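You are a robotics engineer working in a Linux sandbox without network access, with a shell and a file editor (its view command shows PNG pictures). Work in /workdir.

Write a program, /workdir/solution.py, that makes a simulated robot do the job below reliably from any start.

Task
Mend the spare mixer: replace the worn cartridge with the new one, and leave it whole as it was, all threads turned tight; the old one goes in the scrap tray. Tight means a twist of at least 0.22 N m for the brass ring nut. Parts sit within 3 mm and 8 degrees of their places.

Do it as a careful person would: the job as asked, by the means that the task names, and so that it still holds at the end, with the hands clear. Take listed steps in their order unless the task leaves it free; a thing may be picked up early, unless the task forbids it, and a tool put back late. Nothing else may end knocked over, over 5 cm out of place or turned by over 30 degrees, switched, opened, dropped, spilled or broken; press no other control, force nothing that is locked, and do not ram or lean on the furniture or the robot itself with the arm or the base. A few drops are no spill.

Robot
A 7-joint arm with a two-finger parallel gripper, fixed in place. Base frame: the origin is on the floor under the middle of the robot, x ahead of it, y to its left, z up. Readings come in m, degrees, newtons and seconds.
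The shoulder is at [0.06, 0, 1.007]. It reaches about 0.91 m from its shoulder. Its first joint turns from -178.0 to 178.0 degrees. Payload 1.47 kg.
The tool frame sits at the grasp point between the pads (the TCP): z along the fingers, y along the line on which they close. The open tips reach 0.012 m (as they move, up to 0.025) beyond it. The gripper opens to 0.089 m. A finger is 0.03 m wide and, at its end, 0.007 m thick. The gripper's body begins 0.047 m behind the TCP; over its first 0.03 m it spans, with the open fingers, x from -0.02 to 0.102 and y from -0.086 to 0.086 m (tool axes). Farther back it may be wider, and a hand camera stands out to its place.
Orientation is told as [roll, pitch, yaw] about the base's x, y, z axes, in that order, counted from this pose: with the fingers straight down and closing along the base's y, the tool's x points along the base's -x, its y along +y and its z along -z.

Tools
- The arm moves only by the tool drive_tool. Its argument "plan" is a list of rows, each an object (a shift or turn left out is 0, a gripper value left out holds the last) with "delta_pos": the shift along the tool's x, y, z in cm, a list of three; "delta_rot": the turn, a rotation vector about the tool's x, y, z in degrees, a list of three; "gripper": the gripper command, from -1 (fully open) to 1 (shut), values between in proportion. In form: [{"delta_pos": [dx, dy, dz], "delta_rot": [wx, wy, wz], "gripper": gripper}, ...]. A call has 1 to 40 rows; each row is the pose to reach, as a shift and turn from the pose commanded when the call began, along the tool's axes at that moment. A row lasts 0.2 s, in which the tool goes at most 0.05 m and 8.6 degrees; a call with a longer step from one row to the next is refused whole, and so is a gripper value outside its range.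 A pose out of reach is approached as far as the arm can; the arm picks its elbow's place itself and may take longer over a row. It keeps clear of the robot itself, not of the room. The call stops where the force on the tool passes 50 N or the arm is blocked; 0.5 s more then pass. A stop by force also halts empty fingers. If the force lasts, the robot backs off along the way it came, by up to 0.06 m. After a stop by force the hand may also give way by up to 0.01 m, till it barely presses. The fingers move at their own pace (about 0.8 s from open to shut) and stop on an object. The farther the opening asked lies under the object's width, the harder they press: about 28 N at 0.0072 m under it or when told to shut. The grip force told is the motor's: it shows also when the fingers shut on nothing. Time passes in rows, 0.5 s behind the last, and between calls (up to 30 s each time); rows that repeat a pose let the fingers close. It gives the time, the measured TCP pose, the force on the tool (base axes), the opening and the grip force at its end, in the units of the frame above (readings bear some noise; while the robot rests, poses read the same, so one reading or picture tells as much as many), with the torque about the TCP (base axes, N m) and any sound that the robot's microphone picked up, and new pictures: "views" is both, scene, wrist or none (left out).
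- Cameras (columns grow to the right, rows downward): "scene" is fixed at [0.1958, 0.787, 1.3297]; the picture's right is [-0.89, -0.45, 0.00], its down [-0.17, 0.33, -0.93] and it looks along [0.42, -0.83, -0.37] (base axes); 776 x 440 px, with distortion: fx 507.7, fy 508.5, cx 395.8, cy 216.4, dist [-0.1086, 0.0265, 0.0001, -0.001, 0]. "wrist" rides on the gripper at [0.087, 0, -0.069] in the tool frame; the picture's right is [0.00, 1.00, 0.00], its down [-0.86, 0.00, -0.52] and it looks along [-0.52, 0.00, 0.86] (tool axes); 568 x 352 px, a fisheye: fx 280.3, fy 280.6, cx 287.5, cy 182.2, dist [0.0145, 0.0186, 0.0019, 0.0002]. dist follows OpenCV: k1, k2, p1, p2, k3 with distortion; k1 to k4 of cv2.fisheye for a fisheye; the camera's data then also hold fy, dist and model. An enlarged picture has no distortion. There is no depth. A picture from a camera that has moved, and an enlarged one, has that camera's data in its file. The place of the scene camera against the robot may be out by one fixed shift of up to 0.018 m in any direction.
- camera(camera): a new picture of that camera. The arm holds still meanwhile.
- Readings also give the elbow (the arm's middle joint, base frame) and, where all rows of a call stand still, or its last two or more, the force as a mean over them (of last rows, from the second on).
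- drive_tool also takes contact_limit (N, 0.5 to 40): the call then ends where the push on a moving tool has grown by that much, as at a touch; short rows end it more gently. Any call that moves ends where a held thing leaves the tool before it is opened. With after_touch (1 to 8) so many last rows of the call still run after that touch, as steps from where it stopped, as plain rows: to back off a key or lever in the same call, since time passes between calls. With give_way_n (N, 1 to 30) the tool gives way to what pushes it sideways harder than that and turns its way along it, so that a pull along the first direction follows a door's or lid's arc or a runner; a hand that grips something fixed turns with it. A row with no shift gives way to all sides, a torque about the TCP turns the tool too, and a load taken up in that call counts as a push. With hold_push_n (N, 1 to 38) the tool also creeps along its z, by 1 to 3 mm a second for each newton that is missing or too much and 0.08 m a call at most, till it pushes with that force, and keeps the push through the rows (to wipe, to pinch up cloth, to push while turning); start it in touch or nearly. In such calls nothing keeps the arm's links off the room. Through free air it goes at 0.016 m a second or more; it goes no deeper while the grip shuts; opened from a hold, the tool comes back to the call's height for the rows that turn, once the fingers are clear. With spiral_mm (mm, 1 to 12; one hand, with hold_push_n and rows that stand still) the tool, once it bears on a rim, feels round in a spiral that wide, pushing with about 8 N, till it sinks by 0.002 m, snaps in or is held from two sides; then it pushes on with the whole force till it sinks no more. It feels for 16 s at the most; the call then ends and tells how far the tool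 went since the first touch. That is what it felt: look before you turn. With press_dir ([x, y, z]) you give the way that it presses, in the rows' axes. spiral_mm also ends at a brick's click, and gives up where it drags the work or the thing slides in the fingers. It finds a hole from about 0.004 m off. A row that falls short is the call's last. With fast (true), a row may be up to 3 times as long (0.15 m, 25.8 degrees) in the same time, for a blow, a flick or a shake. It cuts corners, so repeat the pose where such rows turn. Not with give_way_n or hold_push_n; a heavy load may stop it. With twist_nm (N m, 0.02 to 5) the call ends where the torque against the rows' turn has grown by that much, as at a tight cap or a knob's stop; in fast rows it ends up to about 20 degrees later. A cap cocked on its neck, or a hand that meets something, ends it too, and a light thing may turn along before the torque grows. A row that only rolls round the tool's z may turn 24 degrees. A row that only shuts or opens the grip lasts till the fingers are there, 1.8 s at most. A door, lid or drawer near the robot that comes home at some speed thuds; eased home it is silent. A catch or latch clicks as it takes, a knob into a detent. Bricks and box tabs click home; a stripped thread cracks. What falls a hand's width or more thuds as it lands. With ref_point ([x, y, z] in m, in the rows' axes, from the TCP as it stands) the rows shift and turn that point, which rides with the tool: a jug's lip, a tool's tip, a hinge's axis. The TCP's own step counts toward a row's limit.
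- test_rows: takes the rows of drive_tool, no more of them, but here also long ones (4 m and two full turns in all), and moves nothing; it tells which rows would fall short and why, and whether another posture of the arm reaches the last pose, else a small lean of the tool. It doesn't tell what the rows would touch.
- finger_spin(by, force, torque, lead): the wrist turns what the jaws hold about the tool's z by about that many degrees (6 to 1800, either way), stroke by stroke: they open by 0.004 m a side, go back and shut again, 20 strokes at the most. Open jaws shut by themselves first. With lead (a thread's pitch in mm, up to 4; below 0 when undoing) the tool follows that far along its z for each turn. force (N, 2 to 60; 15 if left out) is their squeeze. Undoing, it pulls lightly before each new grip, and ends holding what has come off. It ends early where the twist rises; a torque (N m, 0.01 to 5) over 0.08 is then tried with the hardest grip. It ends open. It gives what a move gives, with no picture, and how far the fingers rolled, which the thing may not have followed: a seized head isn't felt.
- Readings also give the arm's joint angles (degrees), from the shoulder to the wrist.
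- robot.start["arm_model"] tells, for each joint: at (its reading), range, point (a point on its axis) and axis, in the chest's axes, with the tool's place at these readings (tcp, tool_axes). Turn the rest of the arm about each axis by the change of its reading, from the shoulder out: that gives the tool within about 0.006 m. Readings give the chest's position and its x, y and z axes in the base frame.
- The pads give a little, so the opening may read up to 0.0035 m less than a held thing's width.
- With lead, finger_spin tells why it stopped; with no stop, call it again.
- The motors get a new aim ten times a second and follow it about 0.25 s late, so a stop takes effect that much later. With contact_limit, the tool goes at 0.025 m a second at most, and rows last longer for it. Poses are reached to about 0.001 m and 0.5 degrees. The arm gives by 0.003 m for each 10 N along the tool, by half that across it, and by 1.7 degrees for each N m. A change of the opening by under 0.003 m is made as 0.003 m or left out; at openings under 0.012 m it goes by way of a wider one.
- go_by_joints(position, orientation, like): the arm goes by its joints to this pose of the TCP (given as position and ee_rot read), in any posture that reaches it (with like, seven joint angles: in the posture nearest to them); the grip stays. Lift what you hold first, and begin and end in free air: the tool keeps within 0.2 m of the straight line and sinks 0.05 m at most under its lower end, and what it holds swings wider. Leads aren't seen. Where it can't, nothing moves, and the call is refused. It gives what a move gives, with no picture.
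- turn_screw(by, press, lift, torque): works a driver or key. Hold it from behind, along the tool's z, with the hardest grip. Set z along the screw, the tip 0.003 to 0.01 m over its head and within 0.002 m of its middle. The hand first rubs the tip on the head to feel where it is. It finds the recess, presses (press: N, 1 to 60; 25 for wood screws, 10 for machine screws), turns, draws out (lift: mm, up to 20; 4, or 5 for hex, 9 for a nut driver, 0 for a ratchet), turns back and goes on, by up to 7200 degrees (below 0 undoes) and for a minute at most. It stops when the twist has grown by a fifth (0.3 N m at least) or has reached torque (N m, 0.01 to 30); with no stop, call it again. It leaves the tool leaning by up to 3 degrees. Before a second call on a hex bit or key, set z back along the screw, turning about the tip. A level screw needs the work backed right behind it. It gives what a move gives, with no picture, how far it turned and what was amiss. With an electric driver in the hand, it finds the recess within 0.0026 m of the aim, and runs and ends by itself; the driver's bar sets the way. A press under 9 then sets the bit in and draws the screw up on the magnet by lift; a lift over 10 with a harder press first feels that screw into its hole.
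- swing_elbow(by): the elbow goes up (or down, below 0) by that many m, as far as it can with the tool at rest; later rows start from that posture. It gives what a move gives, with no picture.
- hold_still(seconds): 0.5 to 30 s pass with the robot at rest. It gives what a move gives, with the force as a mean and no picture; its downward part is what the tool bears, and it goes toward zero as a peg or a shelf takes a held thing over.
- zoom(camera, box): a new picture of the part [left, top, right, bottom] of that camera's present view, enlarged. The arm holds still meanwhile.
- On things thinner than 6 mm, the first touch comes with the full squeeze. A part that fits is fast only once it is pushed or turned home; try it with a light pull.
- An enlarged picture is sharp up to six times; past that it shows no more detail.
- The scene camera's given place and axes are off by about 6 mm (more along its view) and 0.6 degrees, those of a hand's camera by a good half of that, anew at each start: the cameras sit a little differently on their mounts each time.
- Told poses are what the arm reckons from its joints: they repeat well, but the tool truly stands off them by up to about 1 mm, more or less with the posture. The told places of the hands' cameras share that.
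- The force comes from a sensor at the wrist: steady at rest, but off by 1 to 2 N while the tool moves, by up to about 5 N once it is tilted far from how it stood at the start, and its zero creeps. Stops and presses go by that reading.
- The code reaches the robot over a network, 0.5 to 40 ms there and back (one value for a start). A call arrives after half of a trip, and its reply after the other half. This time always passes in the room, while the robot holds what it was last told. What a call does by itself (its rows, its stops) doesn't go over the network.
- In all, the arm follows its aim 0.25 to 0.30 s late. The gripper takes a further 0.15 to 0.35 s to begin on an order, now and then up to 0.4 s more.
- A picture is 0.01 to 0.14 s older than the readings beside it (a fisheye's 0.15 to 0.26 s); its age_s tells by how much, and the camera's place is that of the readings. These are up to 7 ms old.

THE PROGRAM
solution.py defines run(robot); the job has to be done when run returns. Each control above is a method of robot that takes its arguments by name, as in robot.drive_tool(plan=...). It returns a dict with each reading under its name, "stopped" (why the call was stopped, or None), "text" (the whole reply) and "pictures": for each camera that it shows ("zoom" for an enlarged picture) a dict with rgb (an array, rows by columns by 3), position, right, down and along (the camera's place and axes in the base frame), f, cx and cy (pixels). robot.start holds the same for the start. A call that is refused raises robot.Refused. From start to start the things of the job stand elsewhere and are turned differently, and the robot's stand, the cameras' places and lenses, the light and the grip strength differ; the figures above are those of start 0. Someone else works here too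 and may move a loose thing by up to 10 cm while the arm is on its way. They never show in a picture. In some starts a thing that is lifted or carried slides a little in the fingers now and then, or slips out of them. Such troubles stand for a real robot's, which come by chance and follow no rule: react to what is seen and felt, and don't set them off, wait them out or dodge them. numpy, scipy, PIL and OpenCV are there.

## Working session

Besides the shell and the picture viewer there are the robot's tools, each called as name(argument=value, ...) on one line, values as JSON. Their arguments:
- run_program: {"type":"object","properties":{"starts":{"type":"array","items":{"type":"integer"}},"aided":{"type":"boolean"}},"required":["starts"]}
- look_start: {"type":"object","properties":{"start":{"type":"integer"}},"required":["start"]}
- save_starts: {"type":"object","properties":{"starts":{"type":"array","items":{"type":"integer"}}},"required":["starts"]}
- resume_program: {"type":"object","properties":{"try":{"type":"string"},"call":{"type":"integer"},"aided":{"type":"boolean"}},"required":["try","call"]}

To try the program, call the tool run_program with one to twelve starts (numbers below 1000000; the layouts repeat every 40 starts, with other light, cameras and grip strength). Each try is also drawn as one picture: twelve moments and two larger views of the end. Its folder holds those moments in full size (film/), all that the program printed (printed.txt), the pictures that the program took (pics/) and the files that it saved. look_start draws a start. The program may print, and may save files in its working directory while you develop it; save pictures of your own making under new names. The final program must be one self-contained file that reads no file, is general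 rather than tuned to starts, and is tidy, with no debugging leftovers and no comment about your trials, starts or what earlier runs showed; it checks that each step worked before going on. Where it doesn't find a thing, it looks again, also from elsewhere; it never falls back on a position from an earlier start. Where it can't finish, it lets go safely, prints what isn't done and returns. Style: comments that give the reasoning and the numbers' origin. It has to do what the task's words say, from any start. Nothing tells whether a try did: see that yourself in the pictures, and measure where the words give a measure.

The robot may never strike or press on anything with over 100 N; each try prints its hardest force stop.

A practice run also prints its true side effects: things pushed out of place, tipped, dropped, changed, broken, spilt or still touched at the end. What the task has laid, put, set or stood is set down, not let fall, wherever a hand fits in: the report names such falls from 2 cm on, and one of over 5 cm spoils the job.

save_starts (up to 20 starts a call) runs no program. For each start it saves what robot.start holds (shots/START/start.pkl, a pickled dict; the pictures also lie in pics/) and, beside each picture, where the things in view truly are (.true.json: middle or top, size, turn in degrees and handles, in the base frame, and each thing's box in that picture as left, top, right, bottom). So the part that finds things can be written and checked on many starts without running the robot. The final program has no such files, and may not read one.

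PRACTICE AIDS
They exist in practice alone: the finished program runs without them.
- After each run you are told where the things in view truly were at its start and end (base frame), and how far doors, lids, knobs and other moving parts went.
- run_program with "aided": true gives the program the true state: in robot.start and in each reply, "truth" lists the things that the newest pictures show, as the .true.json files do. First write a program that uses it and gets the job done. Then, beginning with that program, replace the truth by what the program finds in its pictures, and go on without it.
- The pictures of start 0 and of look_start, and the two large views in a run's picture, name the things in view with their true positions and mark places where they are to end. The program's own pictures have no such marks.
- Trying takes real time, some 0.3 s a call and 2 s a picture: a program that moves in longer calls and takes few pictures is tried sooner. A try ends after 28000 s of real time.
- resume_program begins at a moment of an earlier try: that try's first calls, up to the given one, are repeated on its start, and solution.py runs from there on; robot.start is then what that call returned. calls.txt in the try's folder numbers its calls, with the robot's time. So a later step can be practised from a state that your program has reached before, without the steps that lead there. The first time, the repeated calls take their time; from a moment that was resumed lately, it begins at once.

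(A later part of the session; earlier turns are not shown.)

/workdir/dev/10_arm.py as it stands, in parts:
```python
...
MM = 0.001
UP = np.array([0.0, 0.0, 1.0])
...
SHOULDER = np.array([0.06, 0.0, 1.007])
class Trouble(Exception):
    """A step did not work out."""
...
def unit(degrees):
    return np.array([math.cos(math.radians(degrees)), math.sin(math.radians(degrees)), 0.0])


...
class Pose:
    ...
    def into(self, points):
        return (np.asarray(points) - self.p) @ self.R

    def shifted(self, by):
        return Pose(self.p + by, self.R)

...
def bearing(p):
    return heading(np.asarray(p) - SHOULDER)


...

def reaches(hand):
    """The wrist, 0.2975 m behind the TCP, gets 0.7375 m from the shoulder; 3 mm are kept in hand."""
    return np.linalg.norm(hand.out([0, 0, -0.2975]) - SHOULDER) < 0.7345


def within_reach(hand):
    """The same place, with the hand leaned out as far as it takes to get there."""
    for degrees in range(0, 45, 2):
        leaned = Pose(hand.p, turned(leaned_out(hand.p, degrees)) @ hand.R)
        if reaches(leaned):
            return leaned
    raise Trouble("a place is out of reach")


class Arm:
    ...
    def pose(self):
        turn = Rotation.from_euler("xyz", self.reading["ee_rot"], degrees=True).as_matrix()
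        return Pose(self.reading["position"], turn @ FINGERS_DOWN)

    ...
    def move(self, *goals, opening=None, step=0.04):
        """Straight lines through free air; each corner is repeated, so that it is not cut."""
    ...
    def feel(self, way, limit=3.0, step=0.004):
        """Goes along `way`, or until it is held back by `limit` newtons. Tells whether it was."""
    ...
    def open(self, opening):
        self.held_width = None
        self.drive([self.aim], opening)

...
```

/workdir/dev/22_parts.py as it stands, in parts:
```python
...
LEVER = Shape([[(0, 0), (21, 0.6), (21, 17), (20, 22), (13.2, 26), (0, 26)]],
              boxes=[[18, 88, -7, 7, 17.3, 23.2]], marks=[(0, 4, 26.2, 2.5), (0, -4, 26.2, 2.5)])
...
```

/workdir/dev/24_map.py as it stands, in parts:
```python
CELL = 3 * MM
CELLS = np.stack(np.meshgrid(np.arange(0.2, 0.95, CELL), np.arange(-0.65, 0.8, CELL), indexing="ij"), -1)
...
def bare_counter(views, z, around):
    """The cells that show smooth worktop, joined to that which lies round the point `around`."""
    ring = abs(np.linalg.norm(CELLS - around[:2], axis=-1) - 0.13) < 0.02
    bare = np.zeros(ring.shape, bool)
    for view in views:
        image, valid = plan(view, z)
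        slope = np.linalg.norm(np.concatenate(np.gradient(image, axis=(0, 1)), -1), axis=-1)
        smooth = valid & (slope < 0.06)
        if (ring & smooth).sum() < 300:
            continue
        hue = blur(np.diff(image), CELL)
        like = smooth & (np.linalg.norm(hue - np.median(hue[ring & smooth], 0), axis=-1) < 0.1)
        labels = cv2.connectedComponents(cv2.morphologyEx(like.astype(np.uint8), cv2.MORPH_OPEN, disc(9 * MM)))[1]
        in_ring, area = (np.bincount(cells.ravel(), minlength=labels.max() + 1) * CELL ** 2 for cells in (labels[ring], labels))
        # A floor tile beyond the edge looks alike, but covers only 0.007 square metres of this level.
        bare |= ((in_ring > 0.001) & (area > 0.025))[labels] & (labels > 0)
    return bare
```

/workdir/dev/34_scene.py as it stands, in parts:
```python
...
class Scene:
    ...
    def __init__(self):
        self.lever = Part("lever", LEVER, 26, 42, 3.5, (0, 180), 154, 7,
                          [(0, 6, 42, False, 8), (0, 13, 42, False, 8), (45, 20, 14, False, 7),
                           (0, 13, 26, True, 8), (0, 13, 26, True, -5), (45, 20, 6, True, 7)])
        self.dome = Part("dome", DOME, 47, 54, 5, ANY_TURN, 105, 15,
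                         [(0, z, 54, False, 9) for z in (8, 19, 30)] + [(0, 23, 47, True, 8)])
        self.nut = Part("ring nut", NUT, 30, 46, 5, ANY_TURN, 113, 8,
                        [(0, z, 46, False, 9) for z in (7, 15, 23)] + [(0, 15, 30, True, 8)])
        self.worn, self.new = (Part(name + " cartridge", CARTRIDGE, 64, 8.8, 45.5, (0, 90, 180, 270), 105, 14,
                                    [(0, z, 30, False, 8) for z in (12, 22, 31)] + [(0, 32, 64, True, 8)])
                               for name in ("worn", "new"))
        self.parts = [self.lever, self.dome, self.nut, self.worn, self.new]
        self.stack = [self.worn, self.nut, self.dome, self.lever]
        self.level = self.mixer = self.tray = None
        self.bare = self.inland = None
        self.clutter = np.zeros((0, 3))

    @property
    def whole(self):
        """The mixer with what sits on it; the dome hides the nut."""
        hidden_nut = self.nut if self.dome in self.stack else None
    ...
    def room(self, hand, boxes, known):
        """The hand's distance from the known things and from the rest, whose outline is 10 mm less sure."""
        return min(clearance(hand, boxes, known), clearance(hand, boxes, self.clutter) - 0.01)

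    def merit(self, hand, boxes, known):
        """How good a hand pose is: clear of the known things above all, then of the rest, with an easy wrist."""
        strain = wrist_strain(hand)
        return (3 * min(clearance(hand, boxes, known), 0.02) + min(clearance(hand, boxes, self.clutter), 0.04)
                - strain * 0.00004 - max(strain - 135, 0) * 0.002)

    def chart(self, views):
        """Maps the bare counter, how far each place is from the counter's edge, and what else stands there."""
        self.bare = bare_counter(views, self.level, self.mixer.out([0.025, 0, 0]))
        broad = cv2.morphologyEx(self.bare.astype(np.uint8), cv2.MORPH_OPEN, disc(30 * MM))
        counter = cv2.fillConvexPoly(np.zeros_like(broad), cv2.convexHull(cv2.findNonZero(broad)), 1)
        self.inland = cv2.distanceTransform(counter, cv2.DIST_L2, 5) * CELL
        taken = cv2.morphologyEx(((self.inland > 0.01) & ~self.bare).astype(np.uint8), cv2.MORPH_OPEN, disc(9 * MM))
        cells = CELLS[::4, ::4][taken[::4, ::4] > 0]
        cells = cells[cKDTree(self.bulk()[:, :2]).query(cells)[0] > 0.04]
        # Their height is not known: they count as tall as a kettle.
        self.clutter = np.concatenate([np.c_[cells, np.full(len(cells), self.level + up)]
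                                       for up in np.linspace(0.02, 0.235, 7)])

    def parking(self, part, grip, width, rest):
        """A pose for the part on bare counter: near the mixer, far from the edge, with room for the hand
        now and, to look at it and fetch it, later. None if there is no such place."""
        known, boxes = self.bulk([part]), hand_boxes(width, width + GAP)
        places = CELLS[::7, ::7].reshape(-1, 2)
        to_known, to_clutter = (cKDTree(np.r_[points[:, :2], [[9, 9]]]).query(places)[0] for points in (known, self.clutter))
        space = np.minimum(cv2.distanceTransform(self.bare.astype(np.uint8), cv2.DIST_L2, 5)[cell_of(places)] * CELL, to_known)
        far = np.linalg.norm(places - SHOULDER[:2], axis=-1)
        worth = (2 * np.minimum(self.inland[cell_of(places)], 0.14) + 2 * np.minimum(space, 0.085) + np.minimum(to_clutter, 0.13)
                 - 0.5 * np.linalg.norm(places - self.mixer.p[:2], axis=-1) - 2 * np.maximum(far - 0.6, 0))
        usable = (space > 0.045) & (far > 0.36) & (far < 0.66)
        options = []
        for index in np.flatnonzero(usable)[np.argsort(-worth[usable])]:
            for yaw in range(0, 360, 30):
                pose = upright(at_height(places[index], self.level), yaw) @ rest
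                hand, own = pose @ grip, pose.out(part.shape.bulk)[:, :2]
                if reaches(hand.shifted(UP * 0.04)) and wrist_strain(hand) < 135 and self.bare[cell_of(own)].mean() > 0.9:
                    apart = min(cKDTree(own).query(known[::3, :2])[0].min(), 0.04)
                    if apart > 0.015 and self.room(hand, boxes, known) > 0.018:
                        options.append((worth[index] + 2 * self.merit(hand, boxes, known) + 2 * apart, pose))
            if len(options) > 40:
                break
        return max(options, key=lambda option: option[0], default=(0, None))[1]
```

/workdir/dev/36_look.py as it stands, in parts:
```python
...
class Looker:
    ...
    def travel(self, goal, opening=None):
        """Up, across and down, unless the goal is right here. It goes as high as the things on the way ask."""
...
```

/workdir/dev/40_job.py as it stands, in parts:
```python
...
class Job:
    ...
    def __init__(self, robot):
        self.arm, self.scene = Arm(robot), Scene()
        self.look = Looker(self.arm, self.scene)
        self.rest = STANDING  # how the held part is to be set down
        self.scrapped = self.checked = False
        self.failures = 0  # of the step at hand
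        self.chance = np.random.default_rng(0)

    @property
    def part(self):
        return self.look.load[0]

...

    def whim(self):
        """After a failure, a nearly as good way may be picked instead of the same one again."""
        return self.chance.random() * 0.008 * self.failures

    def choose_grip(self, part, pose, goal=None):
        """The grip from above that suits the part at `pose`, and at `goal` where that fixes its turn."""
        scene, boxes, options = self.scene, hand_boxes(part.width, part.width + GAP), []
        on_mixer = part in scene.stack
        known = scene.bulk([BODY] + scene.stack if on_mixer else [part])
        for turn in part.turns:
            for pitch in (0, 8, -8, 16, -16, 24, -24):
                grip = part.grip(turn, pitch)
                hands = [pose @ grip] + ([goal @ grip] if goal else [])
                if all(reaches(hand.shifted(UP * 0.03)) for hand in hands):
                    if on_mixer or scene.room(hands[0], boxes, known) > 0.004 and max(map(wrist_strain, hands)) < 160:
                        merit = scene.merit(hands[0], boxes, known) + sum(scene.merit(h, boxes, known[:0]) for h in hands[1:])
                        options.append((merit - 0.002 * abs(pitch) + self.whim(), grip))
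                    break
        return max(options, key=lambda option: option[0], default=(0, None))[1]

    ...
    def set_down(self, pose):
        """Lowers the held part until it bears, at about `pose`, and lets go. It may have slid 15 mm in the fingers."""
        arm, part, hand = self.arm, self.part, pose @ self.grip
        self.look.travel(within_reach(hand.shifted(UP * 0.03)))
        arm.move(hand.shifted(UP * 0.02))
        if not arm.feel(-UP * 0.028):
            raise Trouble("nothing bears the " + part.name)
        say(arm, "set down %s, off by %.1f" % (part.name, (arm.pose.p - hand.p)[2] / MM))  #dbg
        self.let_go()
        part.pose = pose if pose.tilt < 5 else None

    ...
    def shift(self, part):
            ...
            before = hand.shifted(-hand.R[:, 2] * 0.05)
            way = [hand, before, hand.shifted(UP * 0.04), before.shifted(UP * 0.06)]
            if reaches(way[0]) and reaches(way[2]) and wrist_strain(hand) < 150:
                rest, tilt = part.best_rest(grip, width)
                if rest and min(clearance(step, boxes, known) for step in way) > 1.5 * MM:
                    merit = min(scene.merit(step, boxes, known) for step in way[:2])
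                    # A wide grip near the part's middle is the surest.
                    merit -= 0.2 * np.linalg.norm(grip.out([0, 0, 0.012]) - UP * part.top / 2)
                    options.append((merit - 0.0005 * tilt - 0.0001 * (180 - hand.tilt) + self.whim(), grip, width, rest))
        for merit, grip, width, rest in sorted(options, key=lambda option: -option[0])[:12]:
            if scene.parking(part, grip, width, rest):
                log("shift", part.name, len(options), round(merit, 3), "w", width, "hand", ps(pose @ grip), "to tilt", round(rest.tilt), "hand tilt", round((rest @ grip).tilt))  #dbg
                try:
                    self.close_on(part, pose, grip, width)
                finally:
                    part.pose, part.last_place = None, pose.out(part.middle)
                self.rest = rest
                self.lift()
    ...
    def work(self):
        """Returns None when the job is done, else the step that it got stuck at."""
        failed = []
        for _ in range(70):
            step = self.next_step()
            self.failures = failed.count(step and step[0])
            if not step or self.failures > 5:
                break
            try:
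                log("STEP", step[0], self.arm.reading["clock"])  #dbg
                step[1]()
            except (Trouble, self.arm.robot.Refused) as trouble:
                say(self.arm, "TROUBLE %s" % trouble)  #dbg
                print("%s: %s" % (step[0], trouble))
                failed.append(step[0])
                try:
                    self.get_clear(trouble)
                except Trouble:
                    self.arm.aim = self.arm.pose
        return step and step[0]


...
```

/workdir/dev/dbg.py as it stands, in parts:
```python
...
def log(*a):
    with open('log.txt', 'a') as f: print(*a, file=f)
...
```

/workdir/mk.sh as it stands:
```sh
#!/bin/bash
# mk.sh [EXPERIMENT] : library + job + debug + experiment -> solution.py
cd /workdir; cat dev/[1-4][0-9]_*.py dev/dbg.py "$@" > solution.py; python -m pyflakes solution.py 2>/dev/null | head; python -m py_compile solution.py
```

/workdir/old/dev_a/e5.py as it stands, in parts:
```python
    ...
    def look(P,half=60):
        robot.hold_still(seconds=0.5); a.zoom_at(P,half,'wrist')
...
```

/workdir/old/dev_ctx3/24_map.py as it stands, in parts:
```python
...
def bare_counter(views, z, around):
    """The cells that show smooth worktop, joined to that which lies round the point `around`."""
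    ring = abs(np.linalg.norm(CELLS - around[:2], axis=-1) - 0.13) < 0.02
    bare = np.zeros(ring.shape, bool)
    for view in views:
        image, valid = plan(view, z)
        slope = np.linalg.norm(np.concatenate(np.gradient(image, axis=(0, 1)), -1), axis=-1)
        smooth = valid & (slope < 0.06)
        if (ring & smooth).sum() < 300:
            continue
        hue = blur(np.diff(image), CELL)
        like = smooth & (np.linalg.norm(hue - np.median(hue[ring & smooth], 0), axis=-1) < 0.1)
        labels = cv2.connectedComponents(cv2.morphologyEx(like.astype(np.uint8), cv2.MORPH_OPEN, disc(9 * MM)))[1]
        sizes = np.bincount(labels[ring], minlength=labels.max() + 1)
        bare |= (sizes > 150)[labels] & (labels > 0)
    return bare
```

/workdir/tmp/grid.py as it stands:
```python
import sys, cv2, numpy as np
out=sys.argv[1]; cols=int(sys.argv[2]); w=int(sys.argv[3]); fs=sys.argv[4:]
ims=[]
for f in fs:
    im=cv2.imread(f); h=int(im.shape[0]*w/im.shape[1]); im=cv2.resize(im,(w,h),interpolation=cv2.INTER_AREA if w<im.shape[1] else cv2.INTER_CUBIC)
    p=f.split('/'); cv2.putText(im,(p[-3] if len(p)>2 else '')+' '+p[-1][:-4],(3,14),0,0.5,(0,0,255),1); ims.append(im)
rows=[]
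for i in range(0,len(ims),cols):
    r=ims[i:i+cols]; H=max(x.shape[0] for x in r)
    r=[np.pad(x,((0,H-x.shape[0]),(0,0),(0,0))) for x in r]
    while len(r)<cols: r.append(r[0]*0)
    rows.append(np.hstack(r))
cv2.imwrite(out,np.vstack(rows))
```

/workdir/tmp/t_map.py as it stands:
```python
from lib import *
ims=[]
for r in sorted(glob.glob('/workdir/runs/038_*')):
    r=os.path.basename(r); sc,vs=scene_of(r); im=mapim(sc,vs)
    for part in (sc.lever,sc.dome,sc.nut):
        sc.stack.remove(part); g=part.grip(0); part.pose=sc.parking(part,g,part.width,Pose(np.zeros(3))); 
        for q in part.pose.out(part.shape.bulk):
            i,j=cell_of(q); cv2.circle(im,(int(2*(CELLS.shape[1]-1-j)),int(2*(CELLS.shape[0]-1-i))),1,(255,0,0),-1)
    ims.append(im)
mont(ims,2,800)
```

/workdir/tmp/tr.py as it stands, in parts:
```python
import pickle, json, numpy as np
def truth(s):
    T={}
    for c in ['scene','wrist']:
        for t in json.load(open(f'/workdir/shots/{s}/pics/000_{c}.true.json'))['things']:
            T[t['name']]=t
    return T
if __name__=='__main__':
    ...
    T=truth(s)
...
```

```bash
cd /workdir && python - <<'EOF'
p='dev/10_arm.py'; s=open(p).read()
old=s[s.index("def reaches(hand):"):s.index("def within_reach")]
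s=s.replace(old,'''def reaches(hand):
    """By the arm's model the wrist lies 0.247 m behind the TCP and 0.076 m off the tool's axis, and gets
    0.649 m from the shoulder; 3 mm are kept in hand."""
    x, y, z = hand.into(SHOULDER)
    return math.hypot(math.hypot(x, y) - 0.076, z + 0.247) < 0.646


''')
s=s.replace("for degrees in range(0, 45, 2):","for degrees in range(0, 60, 2):")
open(p,'w').write(s)

p='dev/24_map.py'; s=open(p).read()
old=s[s.index("        in_ring, area = "):s.index("    return bare\n")]
s=s.replace(old,'''        sizes = np.bincount(labels[ring], minlength=labels.max() + 1)
        bare |= (sizes > 150)[labels] & (labels > 0)
''')
s+='''

def inland(bare):
    """How far each cell lies inside the counter, a rectangle whose sides are where the bare cells end abruptly.
    Floor tiles beyond its edge can pass for bare worktop, but fill little of a row."""
    def rows(yaw):
        depth = np.round(CELLS @ unit(yaw)[:2] / (2 * CELL)).astype(int) + 250
        return depth, np.bincount(depth[bare], minlength=500)

    yaw = max(np.arange(0.5, 90), key=lambda yaw: sum((rows(y)[1][3:] - rows(y)[1][:-3]).std() for y in (yaw, yaw + 90)))
    distance = np.full(bare.shape, np.inf)
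    for depth, count in (rows(yaw), rows(yaw + 90)):
        full = np.flatnonzero(count > 0.2 * count.max())
        distance = np.minimum(distance, np.minimum(depth - full[0], full[-1] - depth) * 2 * CELL)
    return distance
'''
open(p,'w').write(s)

p='dev/34_scene.py'; s=open(p).read()
old=s[s.index("        broad = cv2.morphologyEx"):s.index("        taken = ")]
s=s.replace(old,'''        self.inland = inland(self.bare)
        self.bare &= self.inland > 0
''')
s=s.replace('''        self.clutter = np.zeros((0, 3))

    @property''','''        self.clutter = np.zeros((0, 3))
        self.retries = 0  # of the step at hand
        self.chance = np.random.default_rng(0)

    @property''')
s=s.replace('''        """How good a hand pose is: clear of the known things above all, then of the rest, with an easy wrist."""''','''        """How good a hand pose is: clear of the known things above all, then of the rest, with an easy wrist.
        On a retry chance has a say, so that a way that failed is not the only one to be tried."""''')
s=s.replace("- strain * 0.00004 - max(strain - 135, 0) * 0.002)","- strain * 0.00004 - max(strain - 135, 0) * 0.002 + self.chance.random() * 0.005 * self.retries)")
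s=s.replace('''                        options.append((worth[index] + 2 * self.merit(hand, boxes, known) + 2 * apart, pose))
''','''                        # A lying part is taken next from the side of its top, best from the robot's side.
                        facing = -pose.R[:, 2] @ unit(bearing(pose.p)) if part.shape is not LEVER else 0
                        options.append((worth[index] + 2 * self.merit(hand, boxes, known) + 2 * apart + 0.03 * facing, pose))
''')
open(p,'w').write(s)

p='dev/40_job.py'; s=open(p).read()
s=s.replace('''        self.failures = 0  # of the step at hand
        self.chance = np.random.default_rng(0)
''','')
old=s[s.index("    def whim(self):"):s.index("    def choose_grip")]
s=s.replace(old,'')
s=s.replace(" + self.whim(), grip))",", grip))")
s=s.replace('''                    options.append((merit - 0.0005 * tilt - 0.0001 * (180 - hand.tilt) + self.whim(), grip, width, rest))
''','''                    gain = 0.001 * (180 - tilt) if min(scene.room(step, boxes, known) for step in way) > 1.5 * MM else 0
                    options.append((merit + gain - 0.0001 * (180 - hand.tilt), grip, width, rest))
''')
s=s.replace('''        failed = []
''','''        tried = []
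''').replace('''            self.failures = failed.count(step and step[0])
            if not step or self.failures > 5:
                break
''','''            self.scene.retries = tried.count(step and step[0])
            if not step or self.scene.retries > 7:
                break
            tried.append(step[0])
''').replace("                failed.append(step[0])\n","")
s=s.replace('''        self.look.travel(within_reach(hand.shifted(UP * 0.03)))
        arm.move(hand.shifted(UP * 0.02))
        if not arm.feel(-UP * 0.028):
            raise Trouble("nothing bears the " + part.name)
''','''        self.look.travel(within_reach(hand.shifted(UP * 0.04)))
        arm.move(hand.shifted(UP * 0.035))
        if not arm.feel(-UP * 0.045):
            raise Trouble("nothing bears the " + part.name)
''')
open(p,'w').write(s)
EOF
./mk.sh; cd tmp && python t_map.py
```

```text
(no output)
```

View /workdir/tmp/g.jpg

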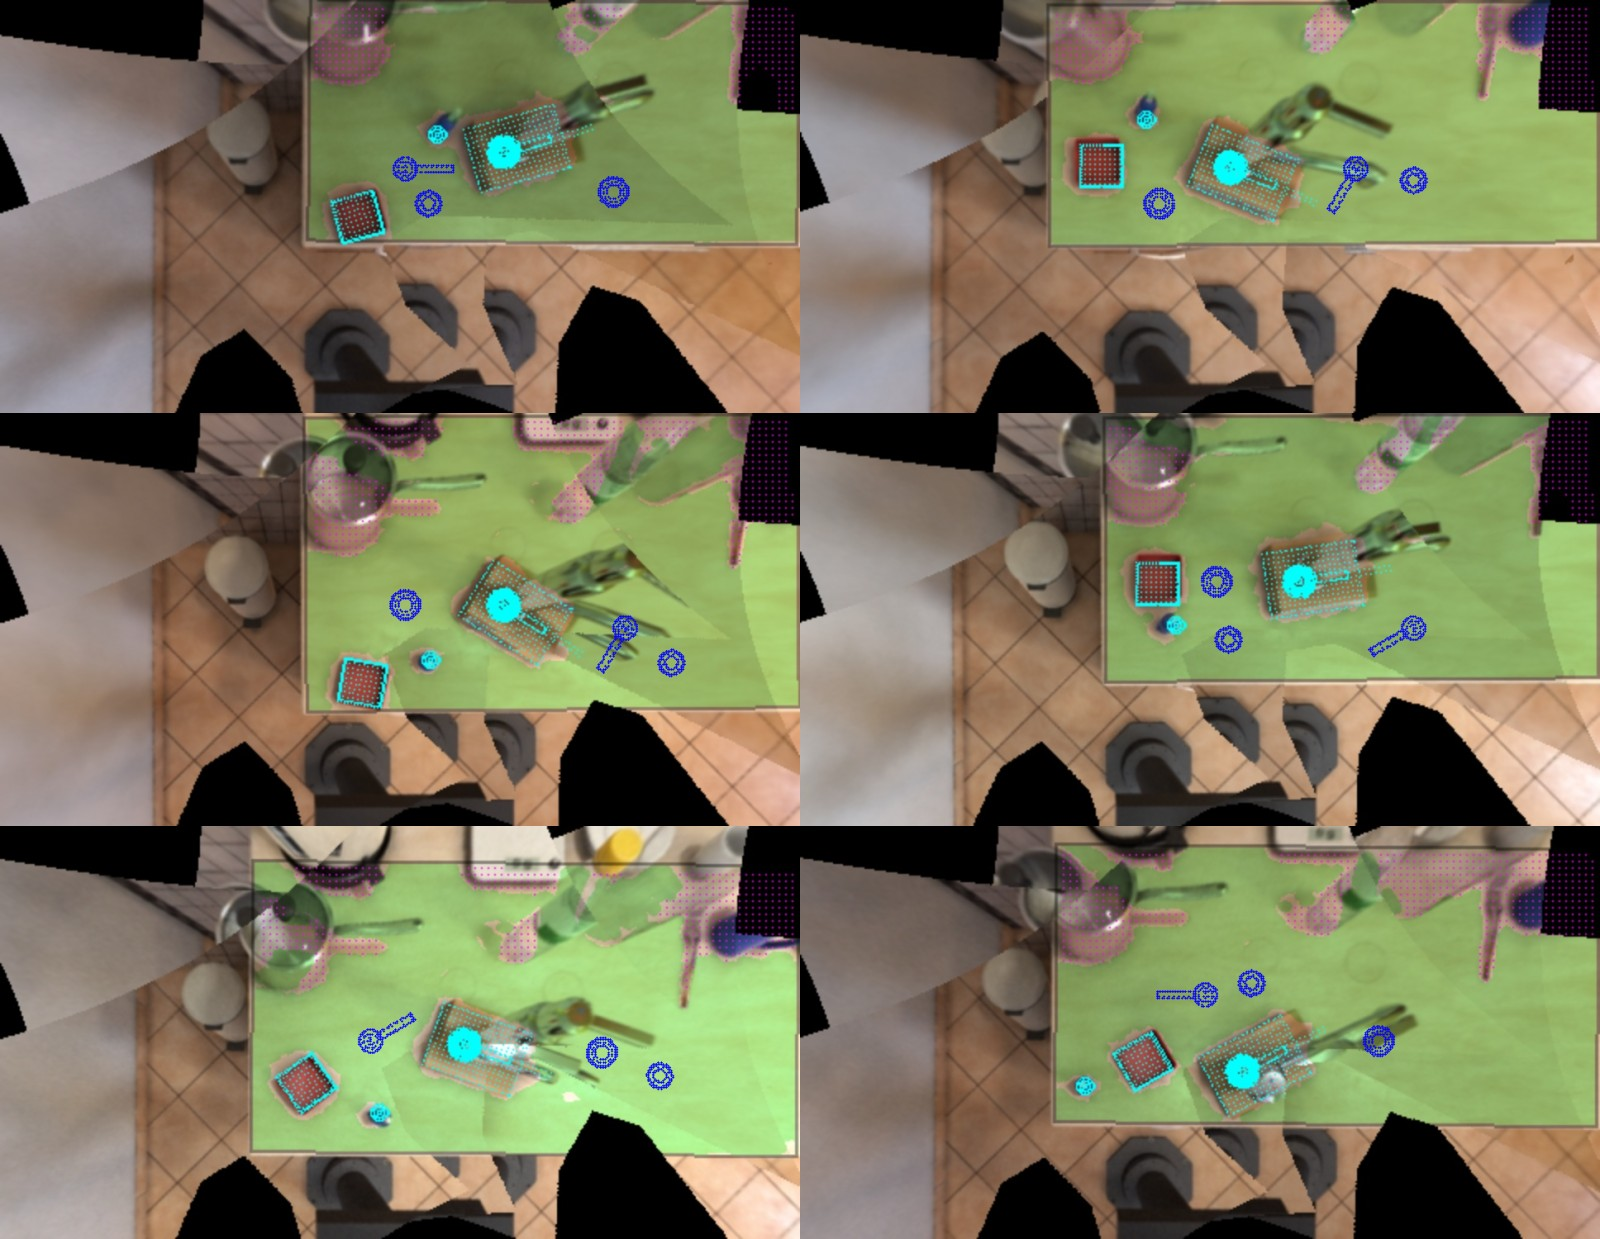

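run_program(starts=[101,102,103,104,105,106,107,108,109,110])

```text
start 101: the program ran to its end; ended at 738 s after 437 calls; force stops 0; side effects: none; picture: runs/039_start101/film.png
truly, at the start (base frame, m): spare mixer middle [0.624, -0.029, 0.928], turned -112.0 degrees; new cartridge middle [0.737, 0.175, 0.897], turned 157.0 degrees; chrome dome middle [0.644, 0.021, 0.994], turned -112.0 degrees; mixer lever middle [0.632, -0.01, 1.032], turned -112.0 degrees; mixer scrap top [0.646, 0.257, 0.869], turned -179.0 degrees
truly, at the end (base frame, m): spare mixer middle [0.624, -0.029, 0.928], turned -112.0 degrees; chrome dome middle [0.644, 0.021, 0.994], turned 78.0 degrees; mixer lever middle [0.632, -0.01, 1.032], turned -112.0 degrees; worn cartridge middle [0.644, 0.256, 0.901], turned -80.0 degrees; mixer scrap top [0.646, 0.257, 0.869], turned -179.0 degrees; scrap tray middle [0.646, 0.257, 0.876], turned -179.0 degrees
truly, parts that move: kettle switch turns from 0 (shut) to 14 (open) degrees: 0 at the start, 0 to 0 on the way, 0 at the end; dishwasher program dial turns from 0 (shut) to 240 (open) degrees: 0 at the start, 0 to 0 on the way, 0 at the end; kitchen scale tare button slides from 0 (shut) to 2 (open) mm: -0 at the start, -0 to -0 on the way, -0 at the end; store cupboard door turns from 0 (shut) to 100 (open) degrees: 0 at the start, 0 to 0 on the way, 0 at the end; kettle lid turns from 0 (shut) to 82 (open) degrees: -0 at the start, -0 to -0 on the way, -0 at the end
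putting on the ring nut: it left the fingers
putting on the dome: the dome does not stand where it did
done

start 102: the program ran to its end; ended at 1134 s after 609 calls; force stops 0; side effects: none; picture: runs/039_start102/film.png
truly, at the start (base frame, m): spare mixer middle [0.621, -0.035, 0.928], turned -74.0 degrees; new cartridge middle [0.629, 0.22, 0.897], turned -149.0 degrees; chrome dome middle [0.606, 0.017, 0.994], turned -74.0 degrees; mixer lever middle [0.615, -0.015, 1.032], turned -74.0 degrees; mixer scrap top [0.479, 0.2, 0.869], turned -168.0 degrees
truly, at the end (base frame, m): spare mixer middle [0.621, -0.035, 0.928], turned -74.0 degrees; chrome dome middle [0.606, 0.018, 0.994], turned -88.0 degrees; mixer lever middle [0.615, -0.015, 1.032], turned -74.0 degrees; worn cartridge middle [0.478, 0.199, 0.901], turned -60.0 degrees; mixer scrap top [0.479, 0.2, 0.869], turned -168.0 degrees; scrap tray middle [0.479, 0.2, 0.876], turned -168.0 degrees; milk pan lid middle [0.77, 0.326, 0.957], turned -90.0 degrees; water bottle cap middle [0.78, -0.09, 1.075], turned -90.0 degrees
truly, parts that move: kettle switch turns from 0 (shut) to 14 (open) degrees: 0 at the start, 0 to 0 on the way, 0 at the end; kitchen scale tare button slides from 0 (shut) to 2 (open) mm: -0 at the start, -0 to -0 on the way, -0 at the end; kettle lid turns from 0 (shut) to 82 (open) degrees: -0 at the start, -0 to -0 on the way, -0 at the end
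taking off the lever: it left the fingers
putting on the dome: it left the fingers
done

start 103: the program ran to its end; ended at 749 s after 438 calls; force stops 0; side effects: none; picture: runs/039_start103/film.png
truly, at the start (base frame, m): spare mixer middle [0.547, -0.031, 0.928], turned -80.0 degrees; new cartridge middle [0.494, 0.141, 0.897], turned -57.0 degrees; chrome dome middle [0.537, 0.022, 0.994], turned -80.0 degrees; mixer lever middle [0.543, -0.011, 1.032], turned -80.0 degrees; mixer scrap top [0.585, 0.159, 0.869], turned -172.0 degrees
truly, at the end (base frame, m): spare mixer middle [0.547, -0.031, 0.928], turned -80.0 degrees; chrome dome middle [0.537, 0.023, 0.994], turned -88.0 degrees; mixer lever middle [0.543, -0.01, 1.032], turned -80.0 degrees; worn cartridge middle [0.586, 0.157, 0.901], turned 20.0 degrees; mixer scrap top [0.585, 0.159, 0.869], turned -172.0 degrees; scrap tray middle [0.585, 0.159, 0.876], turned -172.0 degrees; milk pan lid middle [0.77, 0.227, 0.957], turned -90.0 degrees; milk pan middle [0.77, 0.16, 0.904], turned -90.0 degrees
truly, parts that move: kettle switch turns from 0 (shut) to 14 (open) degrees: 0 at the start, 0 to 0 on the way, 0 at the end; kettle lid turns from 0 (shut) to 82 (open) degrees: -0 at the start, -0 to -0 on the way, -0 at the end; kitchen scale tare button slides from 0 (shut) to 2 (open) mm: -0 at the start, -0 to -0 on the way, -0 at the end
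putting on the ring nut: it left the fingers
putting on the ring nut: the ring nut does not stand where it did
done

start 104: the program ran to its end; ended at 593 s after 357 calls; force stops 0; side effects: none; picture: runs/039_start104/film.png
truly, at the start (base frame, m): spare mixer middle [0.61, -0.081, 0.928], turned -74.0 degrees; new cartridge middle [0.593, 0.088, 0.897], turned -55.0 degrees; chrome dome middle [0.595, -0.029, 0.994], turned -74.0 degrees; mixer lever middle [0.604, -0.061, 1.032], turned -74.0 degrees; mixer scrap top [0.604, 0.282, 0.869], turned 136.0 degrees
truly, at the end (base frame, m): spare mixer middle [0.61, -0.081, 0.928], turned -74.0 degrees; chrome dome middle [0.595, -0.029, 0.994], turned -75.0 degrees; mixer lever middle [0.604, -0.061, 1.032], turned -74.0 degrees; worn cartridge middle [0.602, 0.281, 0.901], turned -60.0 degrees; mixer scrap top [0.604, 0.282, 0.869], turned 136.0 degrees; scrap tray middle [0.604, 0.282, 0.876], turned 136.0 degrees
truly, parts that move: kettle switch turns from 0 (shut) to 14 (open) degrees: 0 at the start, 0 to 0 on the way, 0 at the end; store cupboard door turns from 0 (shut) to 100 (open) degrees: 0 at the start, 0 to 0 on the way, 0 at the end; kettle lid turns from 0 (shut) to 82 (open) degrees: -0 at the start, -0 to -0 on the way, -0 at the end; kitchen scale tare button slides from 0 (shut) to 2 (open) mm: -0 at the start, -0 to -0 on the way, -0 at the end
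done

start 105: the program ran to its end; ended at 601 s after 362 calls; force stops 0; side effects: none; picture: runs/039_start105/film.png
truly, at the start (base frame, m): spare mixer middle [0.527, -0.087, 0.928], turned -111.0 degrees; new cartridge middle [0.567, 0.151, 0.897], turned -137.0 degrees; chrome dome middle [0.546, -0.037, 0.994], turned -111.0 degrees; mixer lever middle [0.534, -0.068, 1.032], turned -111.0 degrees; mixer scrap top [0.471, 0.204, 0.869], turned -4.0 degrees; scrap tray middle [0.471, 0.204, 0.876], turned -4.0 degrees
truly, at the end (base frame, m): spare mixer middle [0.527, -0.087, 0.928], turned -111.0 degrees; chrome dome middle [0.546, -0.037, 0.994], turned -90.0 degrees; mixer lever middle [0.534, -0.068, 1.032], turned -111.0 degrees; worn cartridge middle [0.471, 0.203, 0.901], turned -60.0 degrees; mixer scrap top [0.471, 0.204, 0.869], turned -4.0 degrees; scrap tray middle [0.471, 0.204, 0.876], turned -4.0 degrees; milk pan lid middle [0.77, 0.226, 0.957], turned -90.0 degrees; milk pan middle [0.77, 0.16, 0.904], turned -90.0 degrees
truly, parts that move: kettle switch turns from 0 (shut) to 14 (open) degrees: 0 at the start, 0 to 0 on the way, 0 at the end; kitchen scale tare button slides from 0 (shut) to 2 (open) mm: -0 at the start, -0 to -0 on the way, -0 at the end; dishwasher power button slides from 0 (shut) to 2 (open) mm: -0 at the start, -0 to -0 on the way, -0 at the end; kettle lid turns from 0 (shut) to 82 (open) degrees: -0 at the start, -0 to -0 on the way, -0 at the end
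done

start 106: the program ran to its end; ended at 588 s after 353 calls; force stops 0; side effects: none; picture: runs/039_start106/film.png
truly, at the start (base frame, m): spare mixer middle [0.594, -0.151, 0.928], turned -124.0 degrees; new cartridge middle [0.508, 0.179, 0.897], turned -62.0 degrees; chrome dome middle [0.624, -0.106, 0.994], turned -124.0 degrees; mixer lever middle [0.605, -0.134, 1.032], turned -124.0 degrees; mixer scrap top [0.633, 0.1, 0.869], turned 126.0 degrees
truly, at the end (base frame, m): spare mixer middle [0.594, -0.151, 0.928], turned -124.0 degrees; chrome dome middle [0.624, -0.106, 0.994], turned -125.0 degrees; mixer lever middle [0.605, -0.134, 1.032], turned -124.0 degrees; worn cartridge middle [0.632, 0.103, 0.901], turned -160.0 degrees; mixer scrap top [0.633, 0.1, 0.869], turned 126.0 degrees; scrap tray middle [0.633, 0.1, 0.876], turned 126.0 degrees; milk pan lid middle [0.82, 0.176, 0.957], turned -90.0 degrees
truly, parts that move: kettle switch turns from 0 (shut) to 14 (open) degrees: 0 at the start, 0 to 0 on the way, 0 at the end; kettle lid turns from 0 (shut) to 82 (open) degrees: -0 at the start, -0 to -0 on the way, -0 at the end; kitchen scale tare button slides from 0 (shut) to 2 (open) mm: -0 at the start, -0 to -0 on the way, -0 at the end; store cupboard door turns from 0 (shut) to 100 (open) degrees: 0 at the start, 0 to 0 on the way, 0 at the end
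finding the things: it found no way there; nothing moved
done

start 107: the program ran to its end; ended at 713 s after 424 calls; force stops 0; side effects: none; picture: runs/039_start107/film.png
truly, at the start (base frame, m): spare mixer middle [0.548, 0.318, 0.928], turned -29.0 degrees; new cartridge middle [0.369, 0.407, 0.897], turned -103.0 degrees; chrome dome middle [0.501, 0.344, 0.994], turned -29.0 degrees; mixer lever middle [0.53, 0.328, 1.032], turned -29.0 degrees; mixer scrap top [0.412, 0.504, 0.869], turned -9.0 degrees
truly, at the end (base frame, m): spare mixer middle [0.548, 0.318, 0.928], turned -29.0 degrees; chrome dome middle [0.501, 0.344, 0.994], turned 11.0 degrees; mixer lever middle [0.53, 0.328, 1.032], turned -30.0 degrees; worn cartridge middle [0.412, 0.506, 0.901], turned -180.0 degrees; mixer scrap top [0.412, 0.504, 0.869], turned -9.0 degrees; scrap tray middle [0.412, 0.504, 0.876], turned -9.0 degrees; milk pan lid middle [0.49, 0.67, 0.957], turned -45.0 degrees
truly, parts that move: kettle switch turns from 0 (shut) to 14 (open) degrees: 0 at the start, 0 to 0 on the way, 0 at the end; kettle lid turns from 0 (shut) to 82 (open) degrees: -0 at the start, -0 to -0 on the way, -0 at the end; kitchen scale tare button slides from 0 (shut) to 2 (open) mm: -0 at the start, -0 to -0 on the way, -0 at the end
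done

start 108: the program ran to its end; ended at 588 s after 360 calls; force stops 0; side effects: none; picture: runs/039_start108/film.png
truly, at the start (base frame, m): spare mixer middle [0.578, -0.041, 0.928], turned -87.0 degrees; new cartridge middle [0.661, 0.154, 0.897], turned 160.0 degrees; chrome dome middle [0.575, 0.013, 0.994], turned -87.0 degrees; mixer lever middle [0.577, -0.02, 1.032], turned -87.0 degrees; mixer scrap top [0.524, 0.201, 0.869], turned 124.0 degrees
truly, at the end (base frame, m): spare mixer middle [0.578, -0.041, 0.928], turned -87.0 degrees; chrome dome middle [0.575, 0.013, 0.994], turned -87.0 degrees; mixer lever middle [0.577, -0.02, 1.032], turned -87.0 degrees; worn cartridge middle [0.523, 0.2, 0.901], turned -60.0 degrees; mixer scrap top [0.524, 0.201, 0.869], turned 124.0 degrees; scrap tray middle [0.524, 0.201, 0.876], turned 124.0 degrees
truly, parts that move: kettle switch turns from 0 (shut) to 14 (open) degrees: 0 at the start, 0 to 0 on the way, 0 at the end
done

start 109: the program ran to its end; ended at 600 s after 358 calls; force stops 0; side effects: none; picture: runs/039_start109/film.png
truly, at the start (base frame, m): spare mixer middle [0.626, -0.052, 0.928], turned -76.0 degrees; new cartridge middle [0.509, 0.205, 0.897], turned -76.0 degrees; chrome dome middle [0.612, 0.001, 0.994], turned -76.0 degrees; mixer lever middle [0.62, -0.032, 1.032], turned -76.0 degrees; mixer scrap top [0.598, 0.237, 0.869], turned 25.0 degrees; water bottle cap middle [0.78, -0.09, 1.075], turned -90.0 degrees
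truly, at the end (base frame, m): spare mixer middle [0.626, -0.052, 0.928], turned -76.0 degrees; chrome dome middle [0.612, 0.001, 0.994], turned -75.0 degrees; mixer lever middle [0.621, -0.032, 1.032], turned -75.0 degrees; worn cartridge middle [0.6, 0.237, 0.901], turned 120.0 degrees; mixer scrap top [0.598, 0.237, 0.869], turned 25.0 degrees; scrap tray middle [0.598, 0.237, 0.876], turned 25.0 degrees; milk pan lid middle [0.77, 0.326, 0.957], turned -90.0 degrees; water bottle cap middle [0.78, -0.09, 1.075], turned -90.0 degrees
truly, parts that move: kettle switch turns from 0 (shut) to 14 (open) degrees: 0 at the start, 0 to 0 on the way, 0 at the end; kitchen scale tare button slides from 0 (shut) to 2 (open) mm: -0 at the start, -0 to -0 on the way, -0 at the end; kettle lid turns from 0 (shut) to 82 (open) degrees: -0 at the start, -0 to -0 on the way, -0 at the end
done

start 110: the program ran to its end; ended at 1329 s after 698 calls; force stops 0; side effects: none; picture: runs/039_start110/film.png
truly, at the start (base frame, m): spare mixer middle [0.514, -0.163, 0.928], turned -73.0 degrees; new cartridge middle [0.439, 0.076, 0.897], turned 38.0 degrees; chrome dome middle [0.498, -0.112, 0.994], turned -73.0 degrees; mixer lever middle [0.508, -0.144, 1.032], turned -73.0 degrees; mixer scrap top [0.561, 0.071, 0.869], turned -129.0 degrees; water bottle cap middle [0.73, -0.24, 1.075], turned -90.0 degrees
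truly, at the end (base frame, m): spare mixer middle [0.514, -0.163, 0.928], turned -73.0 degrees; chrome dome middle [0.498, -0.112, 0.994], turned -93.0 degrees; mixer lever middle [0.508, -0.144, 1.032], turned -73.0 degrees; worn cartridge middle [0.562, 0.072, 0.901], turned 109.0 degrees; mixer scrap top [0.561, 0.071, 0.869], turned -129.0 degrees; scrap tray middle [0.561, 0.071, 0.876], turned -129.0 degrees; milk pan lid middle [0.72, 0.176, 0.957], turned -90.0 degrees; milk pan middle [0.72, 0.11, 0.904], turned -90.0 degrees; water bottle cap middle [0.73, -0.24, 1.075], turned -90.0 degrees; kettle lid middle [0.926, 0.084, 1.08], turned to -0.0 degrees (shut 0.0, open 82.0); kettle switch middle [0.828, 0.032, 0.903], turned to 0.0 degrees (shut 0.0, open 14.0)
truly, parts that move: kettle switch turns from 0 (shut) to 14 (open) degrees: 0 at the start, 0 to 0 on the way, 0 at the end; kettle lid turns from 0 (shut) to 82 (open) degrees: -0 at the start, -0 to -0 on the way, -0 at the end; kitchen scale tare button slides from 0 (shut) to 2 (open) mm: -0 at the start, -0 to -0 on the way, -0 at the end
checking the work: the worn cartridge is not to be seen
finding the worn cartridge: the worn cartridge is not to be seen
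finding the worn cartridge: the worn cartridge is not to be seen
done
```

```bash
cd /workdir; cat > tmp/ev.sh <<'EOF'
#!/bin/bash
# ev.sh RUNDIR : compact events
grep -v "^    match\|settle\|crossing\|^[a-z_ ]*: \|seems\|stroke\|lifted\|see mixer\|^chest\|^joints" /workdir/runs/$1/log.txt | sed -E 's/ F \[.*\] o / o /; s/ t [0-9.]+ / /; s/stopped in row [0-9]+: *//' | cut -c1-170
EOF
chmod +x tmp/ev.sh; tmp/ev.sh 039_start102 | awk '/TROUBLE/{c=1} /STEP (taking off the dome|fastening the dome)/{c=0} c' ; echo ==106; tmp/ev.sh 039_start106 | head -6; echo ==107;  tmp/ev.sh 039_start107 | grep "spot\|STEP" | head -20; echo ==110; tmp/ev.sh 039_start110 | grep -A8 "STEP checking" | head -9; tmp/ev.sh 039_start110 | grep "second"; grep -h "twists\|^home" runs/039*/log.txt | tr '\n' ' ' | sed 's/home new/\nnew/g; s/home//g'
```

```text
   TROUBLE it left the fingers [564.7, -177.2, 1085.7] o 0.0 2.3 thud J [-7, 12, -14, 83, 3, 85, 41]
STEP finding the lever 83.4
recognise lever [ 565. -177.  866.] False [568.4, -175.2, 893.8] yaw 55.9 tilt 177.3 0.08
changed [[506.0, -62.0], [566.0, -71.0], [803.0, 223.0]]
recognise lever [506. -62. 866.] False [497.1, -56.7, 868.4] yaw -24.0 tilt 1.8 0.39
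second look [496.9, -57.0, 868.3] yaw -23.1 tilt 1.6 0.41
   TROUBLE it left the fingers [577.0, -209.3, 1087.2] o 0.0075 2.0 J [-7, 18, -19, 76, 6, 88, 74]
STEP finding the dome 552.4
recognise dome [ 577. -209.  866.] False [616.3, -230.9, 893.8] yaw 103.9 tilt 90.5 0.27
changed [[632.0, -191.0], [638.0, -251.0], [803.0, 223.0]]
recognise dome [ 632. -191.  866.] False [618.9, -203.6, 912.3] yaw 1.1 tilt 179.9 0.67
second look [619.0, -203.4, 912.1] yaw -0.4 tilt 179.9 0.72
STEP standing up the dome 626.7
shift dome 94 0.183 w 0.054 hand [617.3, -206.3, 894.7] yaw -120.0 tilt 165.0 to tilt 90 hand tilt 105
   grip dome [617.4, -206.4, 895.1] o 0.0528 27.9   J [-9, 28, -19, 94, 28, 62, 80]
   set down dome, off by 0.6 [557.2, -215.4, 897.3] o 0.0528 27.6 J [-52, 63, 15, 56, 42, 115, -130]
STEP finding the dome 666.5
recognise dome [ 557. -209.  866.] False [557.4, -232.3, 892.4] yaw -172.0 tilt 89.7 0.56
second look [557.5, -232.5, 892.4] yaw -167.3 tilt 89.5 0.57
STEP standing up the dome 700.8
shift dome 23 0.186 w 0.054 hand [557.5, -224.5, 905.5] yaw -89.8 tilt 180.0 to tilt 90 hand tilt 178
   grip dome [557.5, -225.0, 905.1] o 0.0531 28.1   J [-11, 18, -15, 104, 5, 58, 62]
   set down dome, off by 23.5 [571.2, -237.6, 929.4] o 0.0531 27.4 J [-15, 20, -10, 98, 1, 62, 5]
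STEP finding the dome 729.6
recognise dome [ 557. -230.  866.] False [552.0, -231.0, 912.3] yaw 0.6 tilt 179.9 0.72
second look [552.1, -231.1, 912.1] yaw -0.3 tilt 179.8 0.72
STEP standing up the dome 758.2
shift dome 236 0.191 w 0.054 hand [540.8, -231.1, 899.7] yaw 0.3 tilt 120.0 to tilt 90 hand tilt 150
   grip dome [541.8, -230.7, 899.9] o 0.0528 27.9   J [69, -52, -98, 148, 13, -25, -70]
   set down dome, off by 15.2 [556.1, -220.4, 918.8] o 0.0528 28.0 J [1, 39, -50, 84, 48, 95, 35]
STEP finding the dome 793.9
recognise dome [ 556. -209.  866.] False [556.7, -231.8, 891.7] yaw -148.6 tilt 88.4 0.52
second look [556.3, -232.0, 892.7] yaw -170.5 tilt 89.6 0.57
STEP standing up the dome 821.6
shift dome 24 0.197 w 0.054 hand [556.2, -205.4, 905.6] yaw -89.7 tilt 165.0 to tilt 90 hand tilt 165
   grip dome [556.7, -205.7, 906.0] o 0.0528 27.7   J [16, 33, -55, 97, 40, 78, 39]
   set down dome, off by -0.1 [556.8, -226.7, 906.2] o 0.0528 26.8 J [10, 39, -51, 85, 32, 86, 15]
STEP finding the dome 852.0
recognise dome [ 558. -230.  866.] False [567.6, -250.9, 892.9] yaw -24.8 tilt 88.8 0.55
second look [567.4, -250.7, 892.8] yaw -33.2 tilt 88.4 0.56
STEP standing up the dome 877.3
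shift dome 44 0.279 w 0.054 hand [548.1, -216.6, 902.9] yaw -60.4 tilt 135.0 to tilt 0 hand tilt 137
   grip dome [548.4, -216.6, 903.0] o 0.0531 27.5   J [64, 34, -82, 140, -3, 4, 56]
   set down dome, off by 0.4 [552.3, -196.0, 906.0] o 0.0531 28.0 J [99, -27, -131, 111, 28, 57, 69]
STEP putting on the dome 908.0
see dome [557.5, -187.7, 866.3] yaw -120.0 tilt 0.0 0.73
   grip dome [557.5, -187.9, 892.6] o 0.0537 27.5   J [121, -21, -138, 109, -16, 56, 131]
see held dome [-0.2  0.1  0. ] [-0.  -0.2  0. ] 0.62
   lowered to 1.2 [606.6, 16.1, 998.8] o 0.0537 27.9 J [127, -30, -110, 93, -29, 78, 15]
==106
STEP finding the things 0.0
   TROUBLE it found no way there; nothing moved [369.8, -45.1, 1242.8] o 0.0889 0.2   J [-116, -54, 37, 86, 42, 133, 120]
STEP finding the things 2.2
spot mixer 0.34 [620.5, -94.3, 871.0] yaw -120.0 tilt 0.0
calibrated [624.2, -105.7, 864.3] yaw -124.9 tilt 0.0 0.6 [0.8, -1.5, -0.9] yaw 0.4 tilt 0.5
touched 1.9 [624.2, -105.7, 866.2] yaw -124.9 tilt 0.0 0.6 [ 1.8   0.76 -1.89] [-0.66  0.13  0.05]
==107
STEP finding the things 0.0
spot mixer 0.34 [501.3, 341.6, 862.0] yaw -25.0 tilt 0.0
STEP taking off the lever 50.7
STEP taking off the dome 79.3
STEP taking off the ring nut 111.6
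STEP taking off the worn cartridge 195.2
STEP putting on the new cartridge 233.4
STEP fastening the new cartridge 274.0
STEP putting on the ring nut 294.2
STEP fastening the ring nut 335.0
STEP putting on the dome 433.1
STEP fastening the dome 472.3
STEP putting on the lever 499.0
STEP fastening the lever 538.2
STEP checking the work 566.3
==110
STEP checking the work 516.5
see tray [560.6, 70.7, 865.9] yaw 51.0 tilt 0.0 0.76
recognise worn cartridge [560.  71. 870.] False [514.3, 56.2, 883.0] yaw 121.8 tilt 88.6 0.26
changed [[689.0, 160.0], [749.0, 148.0], [692.0, 220.0], [752.0, -416.0], [752.0, 208.0]]
recognise worn cartridge [689. 160. 866.] False [721.8, 161.0, 930.5] yaw 123.5 tilt 175.3 0.21
recognise worn cartridge [749. 148. 866.] False [735.9, 171.1, 928.3] yaw 0.3 tilt 172.7 0.19
recognise worn cartridge [692. 220. 866.] False [658.9, 232.2, 929.3] yaw -132.7 tilt 170.6 0.29
recognise worn cartridge [ 752. -416.  866.] False [743.6, -390.1, 929.5] yaw 60.3 tilt 176.0 0.26
recognise worn cartridge [752. 208. 866.] False [771.3, 237.2, 929.3] yaw 26.7 tilt 170.5 0.29
second look [560.6, 71.6, 869.3] yaw -69.0 tilt 0.2 0.6
second look [561.0, 71.4, 869.7] yaw 109.9 tilt 0.1 0.7

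new cartridge -1.0 twists [0.2, 0.17, 0.22, 0.27, 0.33, 0.58, 0.53]  ring nut -0.4  dome -0.1  lever 0.1 
new cartridge -0.7 twists [0.55, 0.45, 0.51, 0.7]  ring nut -0.1  dome -0.4  lever -0.1 
new cartridge -0.4 twists [0.35, 0.58, 0.47, 0.65]  ring nut -0.2  dome 0.5  lever 0.2 
new cartridge -0.8 twists [0.05, 0.13, 0.15, 0.4, 0.21, 0.38, 0.61]  ring nut -0.5  dome -0.2  lever 0.0 
new cartridge -0.8 twists [0.15, 0.22, 0.34, 0.4, 0.58, 0.66]  ring nut -0.7  dome -0.2  lever -0.2 
new cartridge -0.6 twists [0.1, 0.05, 0.33, 0.33, 0.44, 0.58]  ring nut -0.2  dome 0.3  lever 0.1 
new cartridge -0.7 twists [-0.02, 0.13, 0.26, 0.34, 0.45, 0.66]  ring nut -0.5  dome -0.0  lever 0.2 
new cartridge -0.8 twists [0.14, 0.18, 0.29, 0.42, 0.46, 0.6]  ring nut -0.5  dome -0.0  lever -0.1 
new cartridge -0.8 twists [0.43, 0.62, 0.58, 0.5]  ring nut -0.6  dome 0.1  lever 0.0 
new cartridge -0.8 twists [0.28, 0.45, 0.4, 0.6]  ring nut -0.7  dome -0.2  lever -0.1 
```

```bash
cd /workdir/runs/039_start102 && ls fit_*second* fit_*lost* | tr '\n' ' '; python ../../tmp/grid.py ../../tmp/g.jpg 4 400 $(ls fit_*second*.jpg | head -8); grep -h "see lever\|see held lever" ../039*/log.txt | awk '{printf "%s ", $NF}'; grep -h "grip lever" ../039*/log.txt | sed -E 's/.* o ([0-9.]+ [0-9.]+).*/\1/' | tr '\n' ','
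```

```text
fit_015_lost0.jpg fit_015_lost1.jpg fit_024_lost0.jpg fit_024_lost1.jpg fit_026_second0.jpg fit_026_second1.jpg fit_049_lost0.jpg fit_049_lost1.jpg fit_058_lost0.jpg fit_058_lost1.jpg fit_060_second0.jpg fit_060_second1.jpg fit_062_lost0.jpg fit_062_lost1.jpg fit_064_second0.jpg fit_064_second1.jpg fit_066_lost0.jpg fit_066_lost1.jpg fit_068_second0.jpg fit_068_second1.jpg fit_070_lost0.jpg fit_070_lost1.jpg fit_072_second0.jpg fit_072_second1.jpg fit_074_lost0.jpg fit_074_lost1.jpg fit_076_second0.jpg fit_076_second1.jpg fit_094_lost0.jpg fit_094_lost1.jpg fit_096_second0.jpg fit_096_second1.jpg 0.66 0.61 0.39 0.72 0.63 0.7 0.58 0.73 0.57 0.72 0.58 0.68 0.58 0.7 0.52 0.75 0.6 0.73 0.63 0.71 0.55 0.0416 27.5,0.0416 27.8,0.0417 27.8,0.0417 28.1,0.0417 28.1,0.0418 28.2,0.0418 27.5,0.0416 28.1,0.0416 27.4,0.0416 27.6,0.0416 27.9,0.0416 27.5,0.0416 27.4,0.0415 27.5,0.0415 27.9,0.0416 27.3,0.0416 27.6,0.0416 27.3,0.0416 28.2,0.0416 27.7,0.0416 27.9,
```

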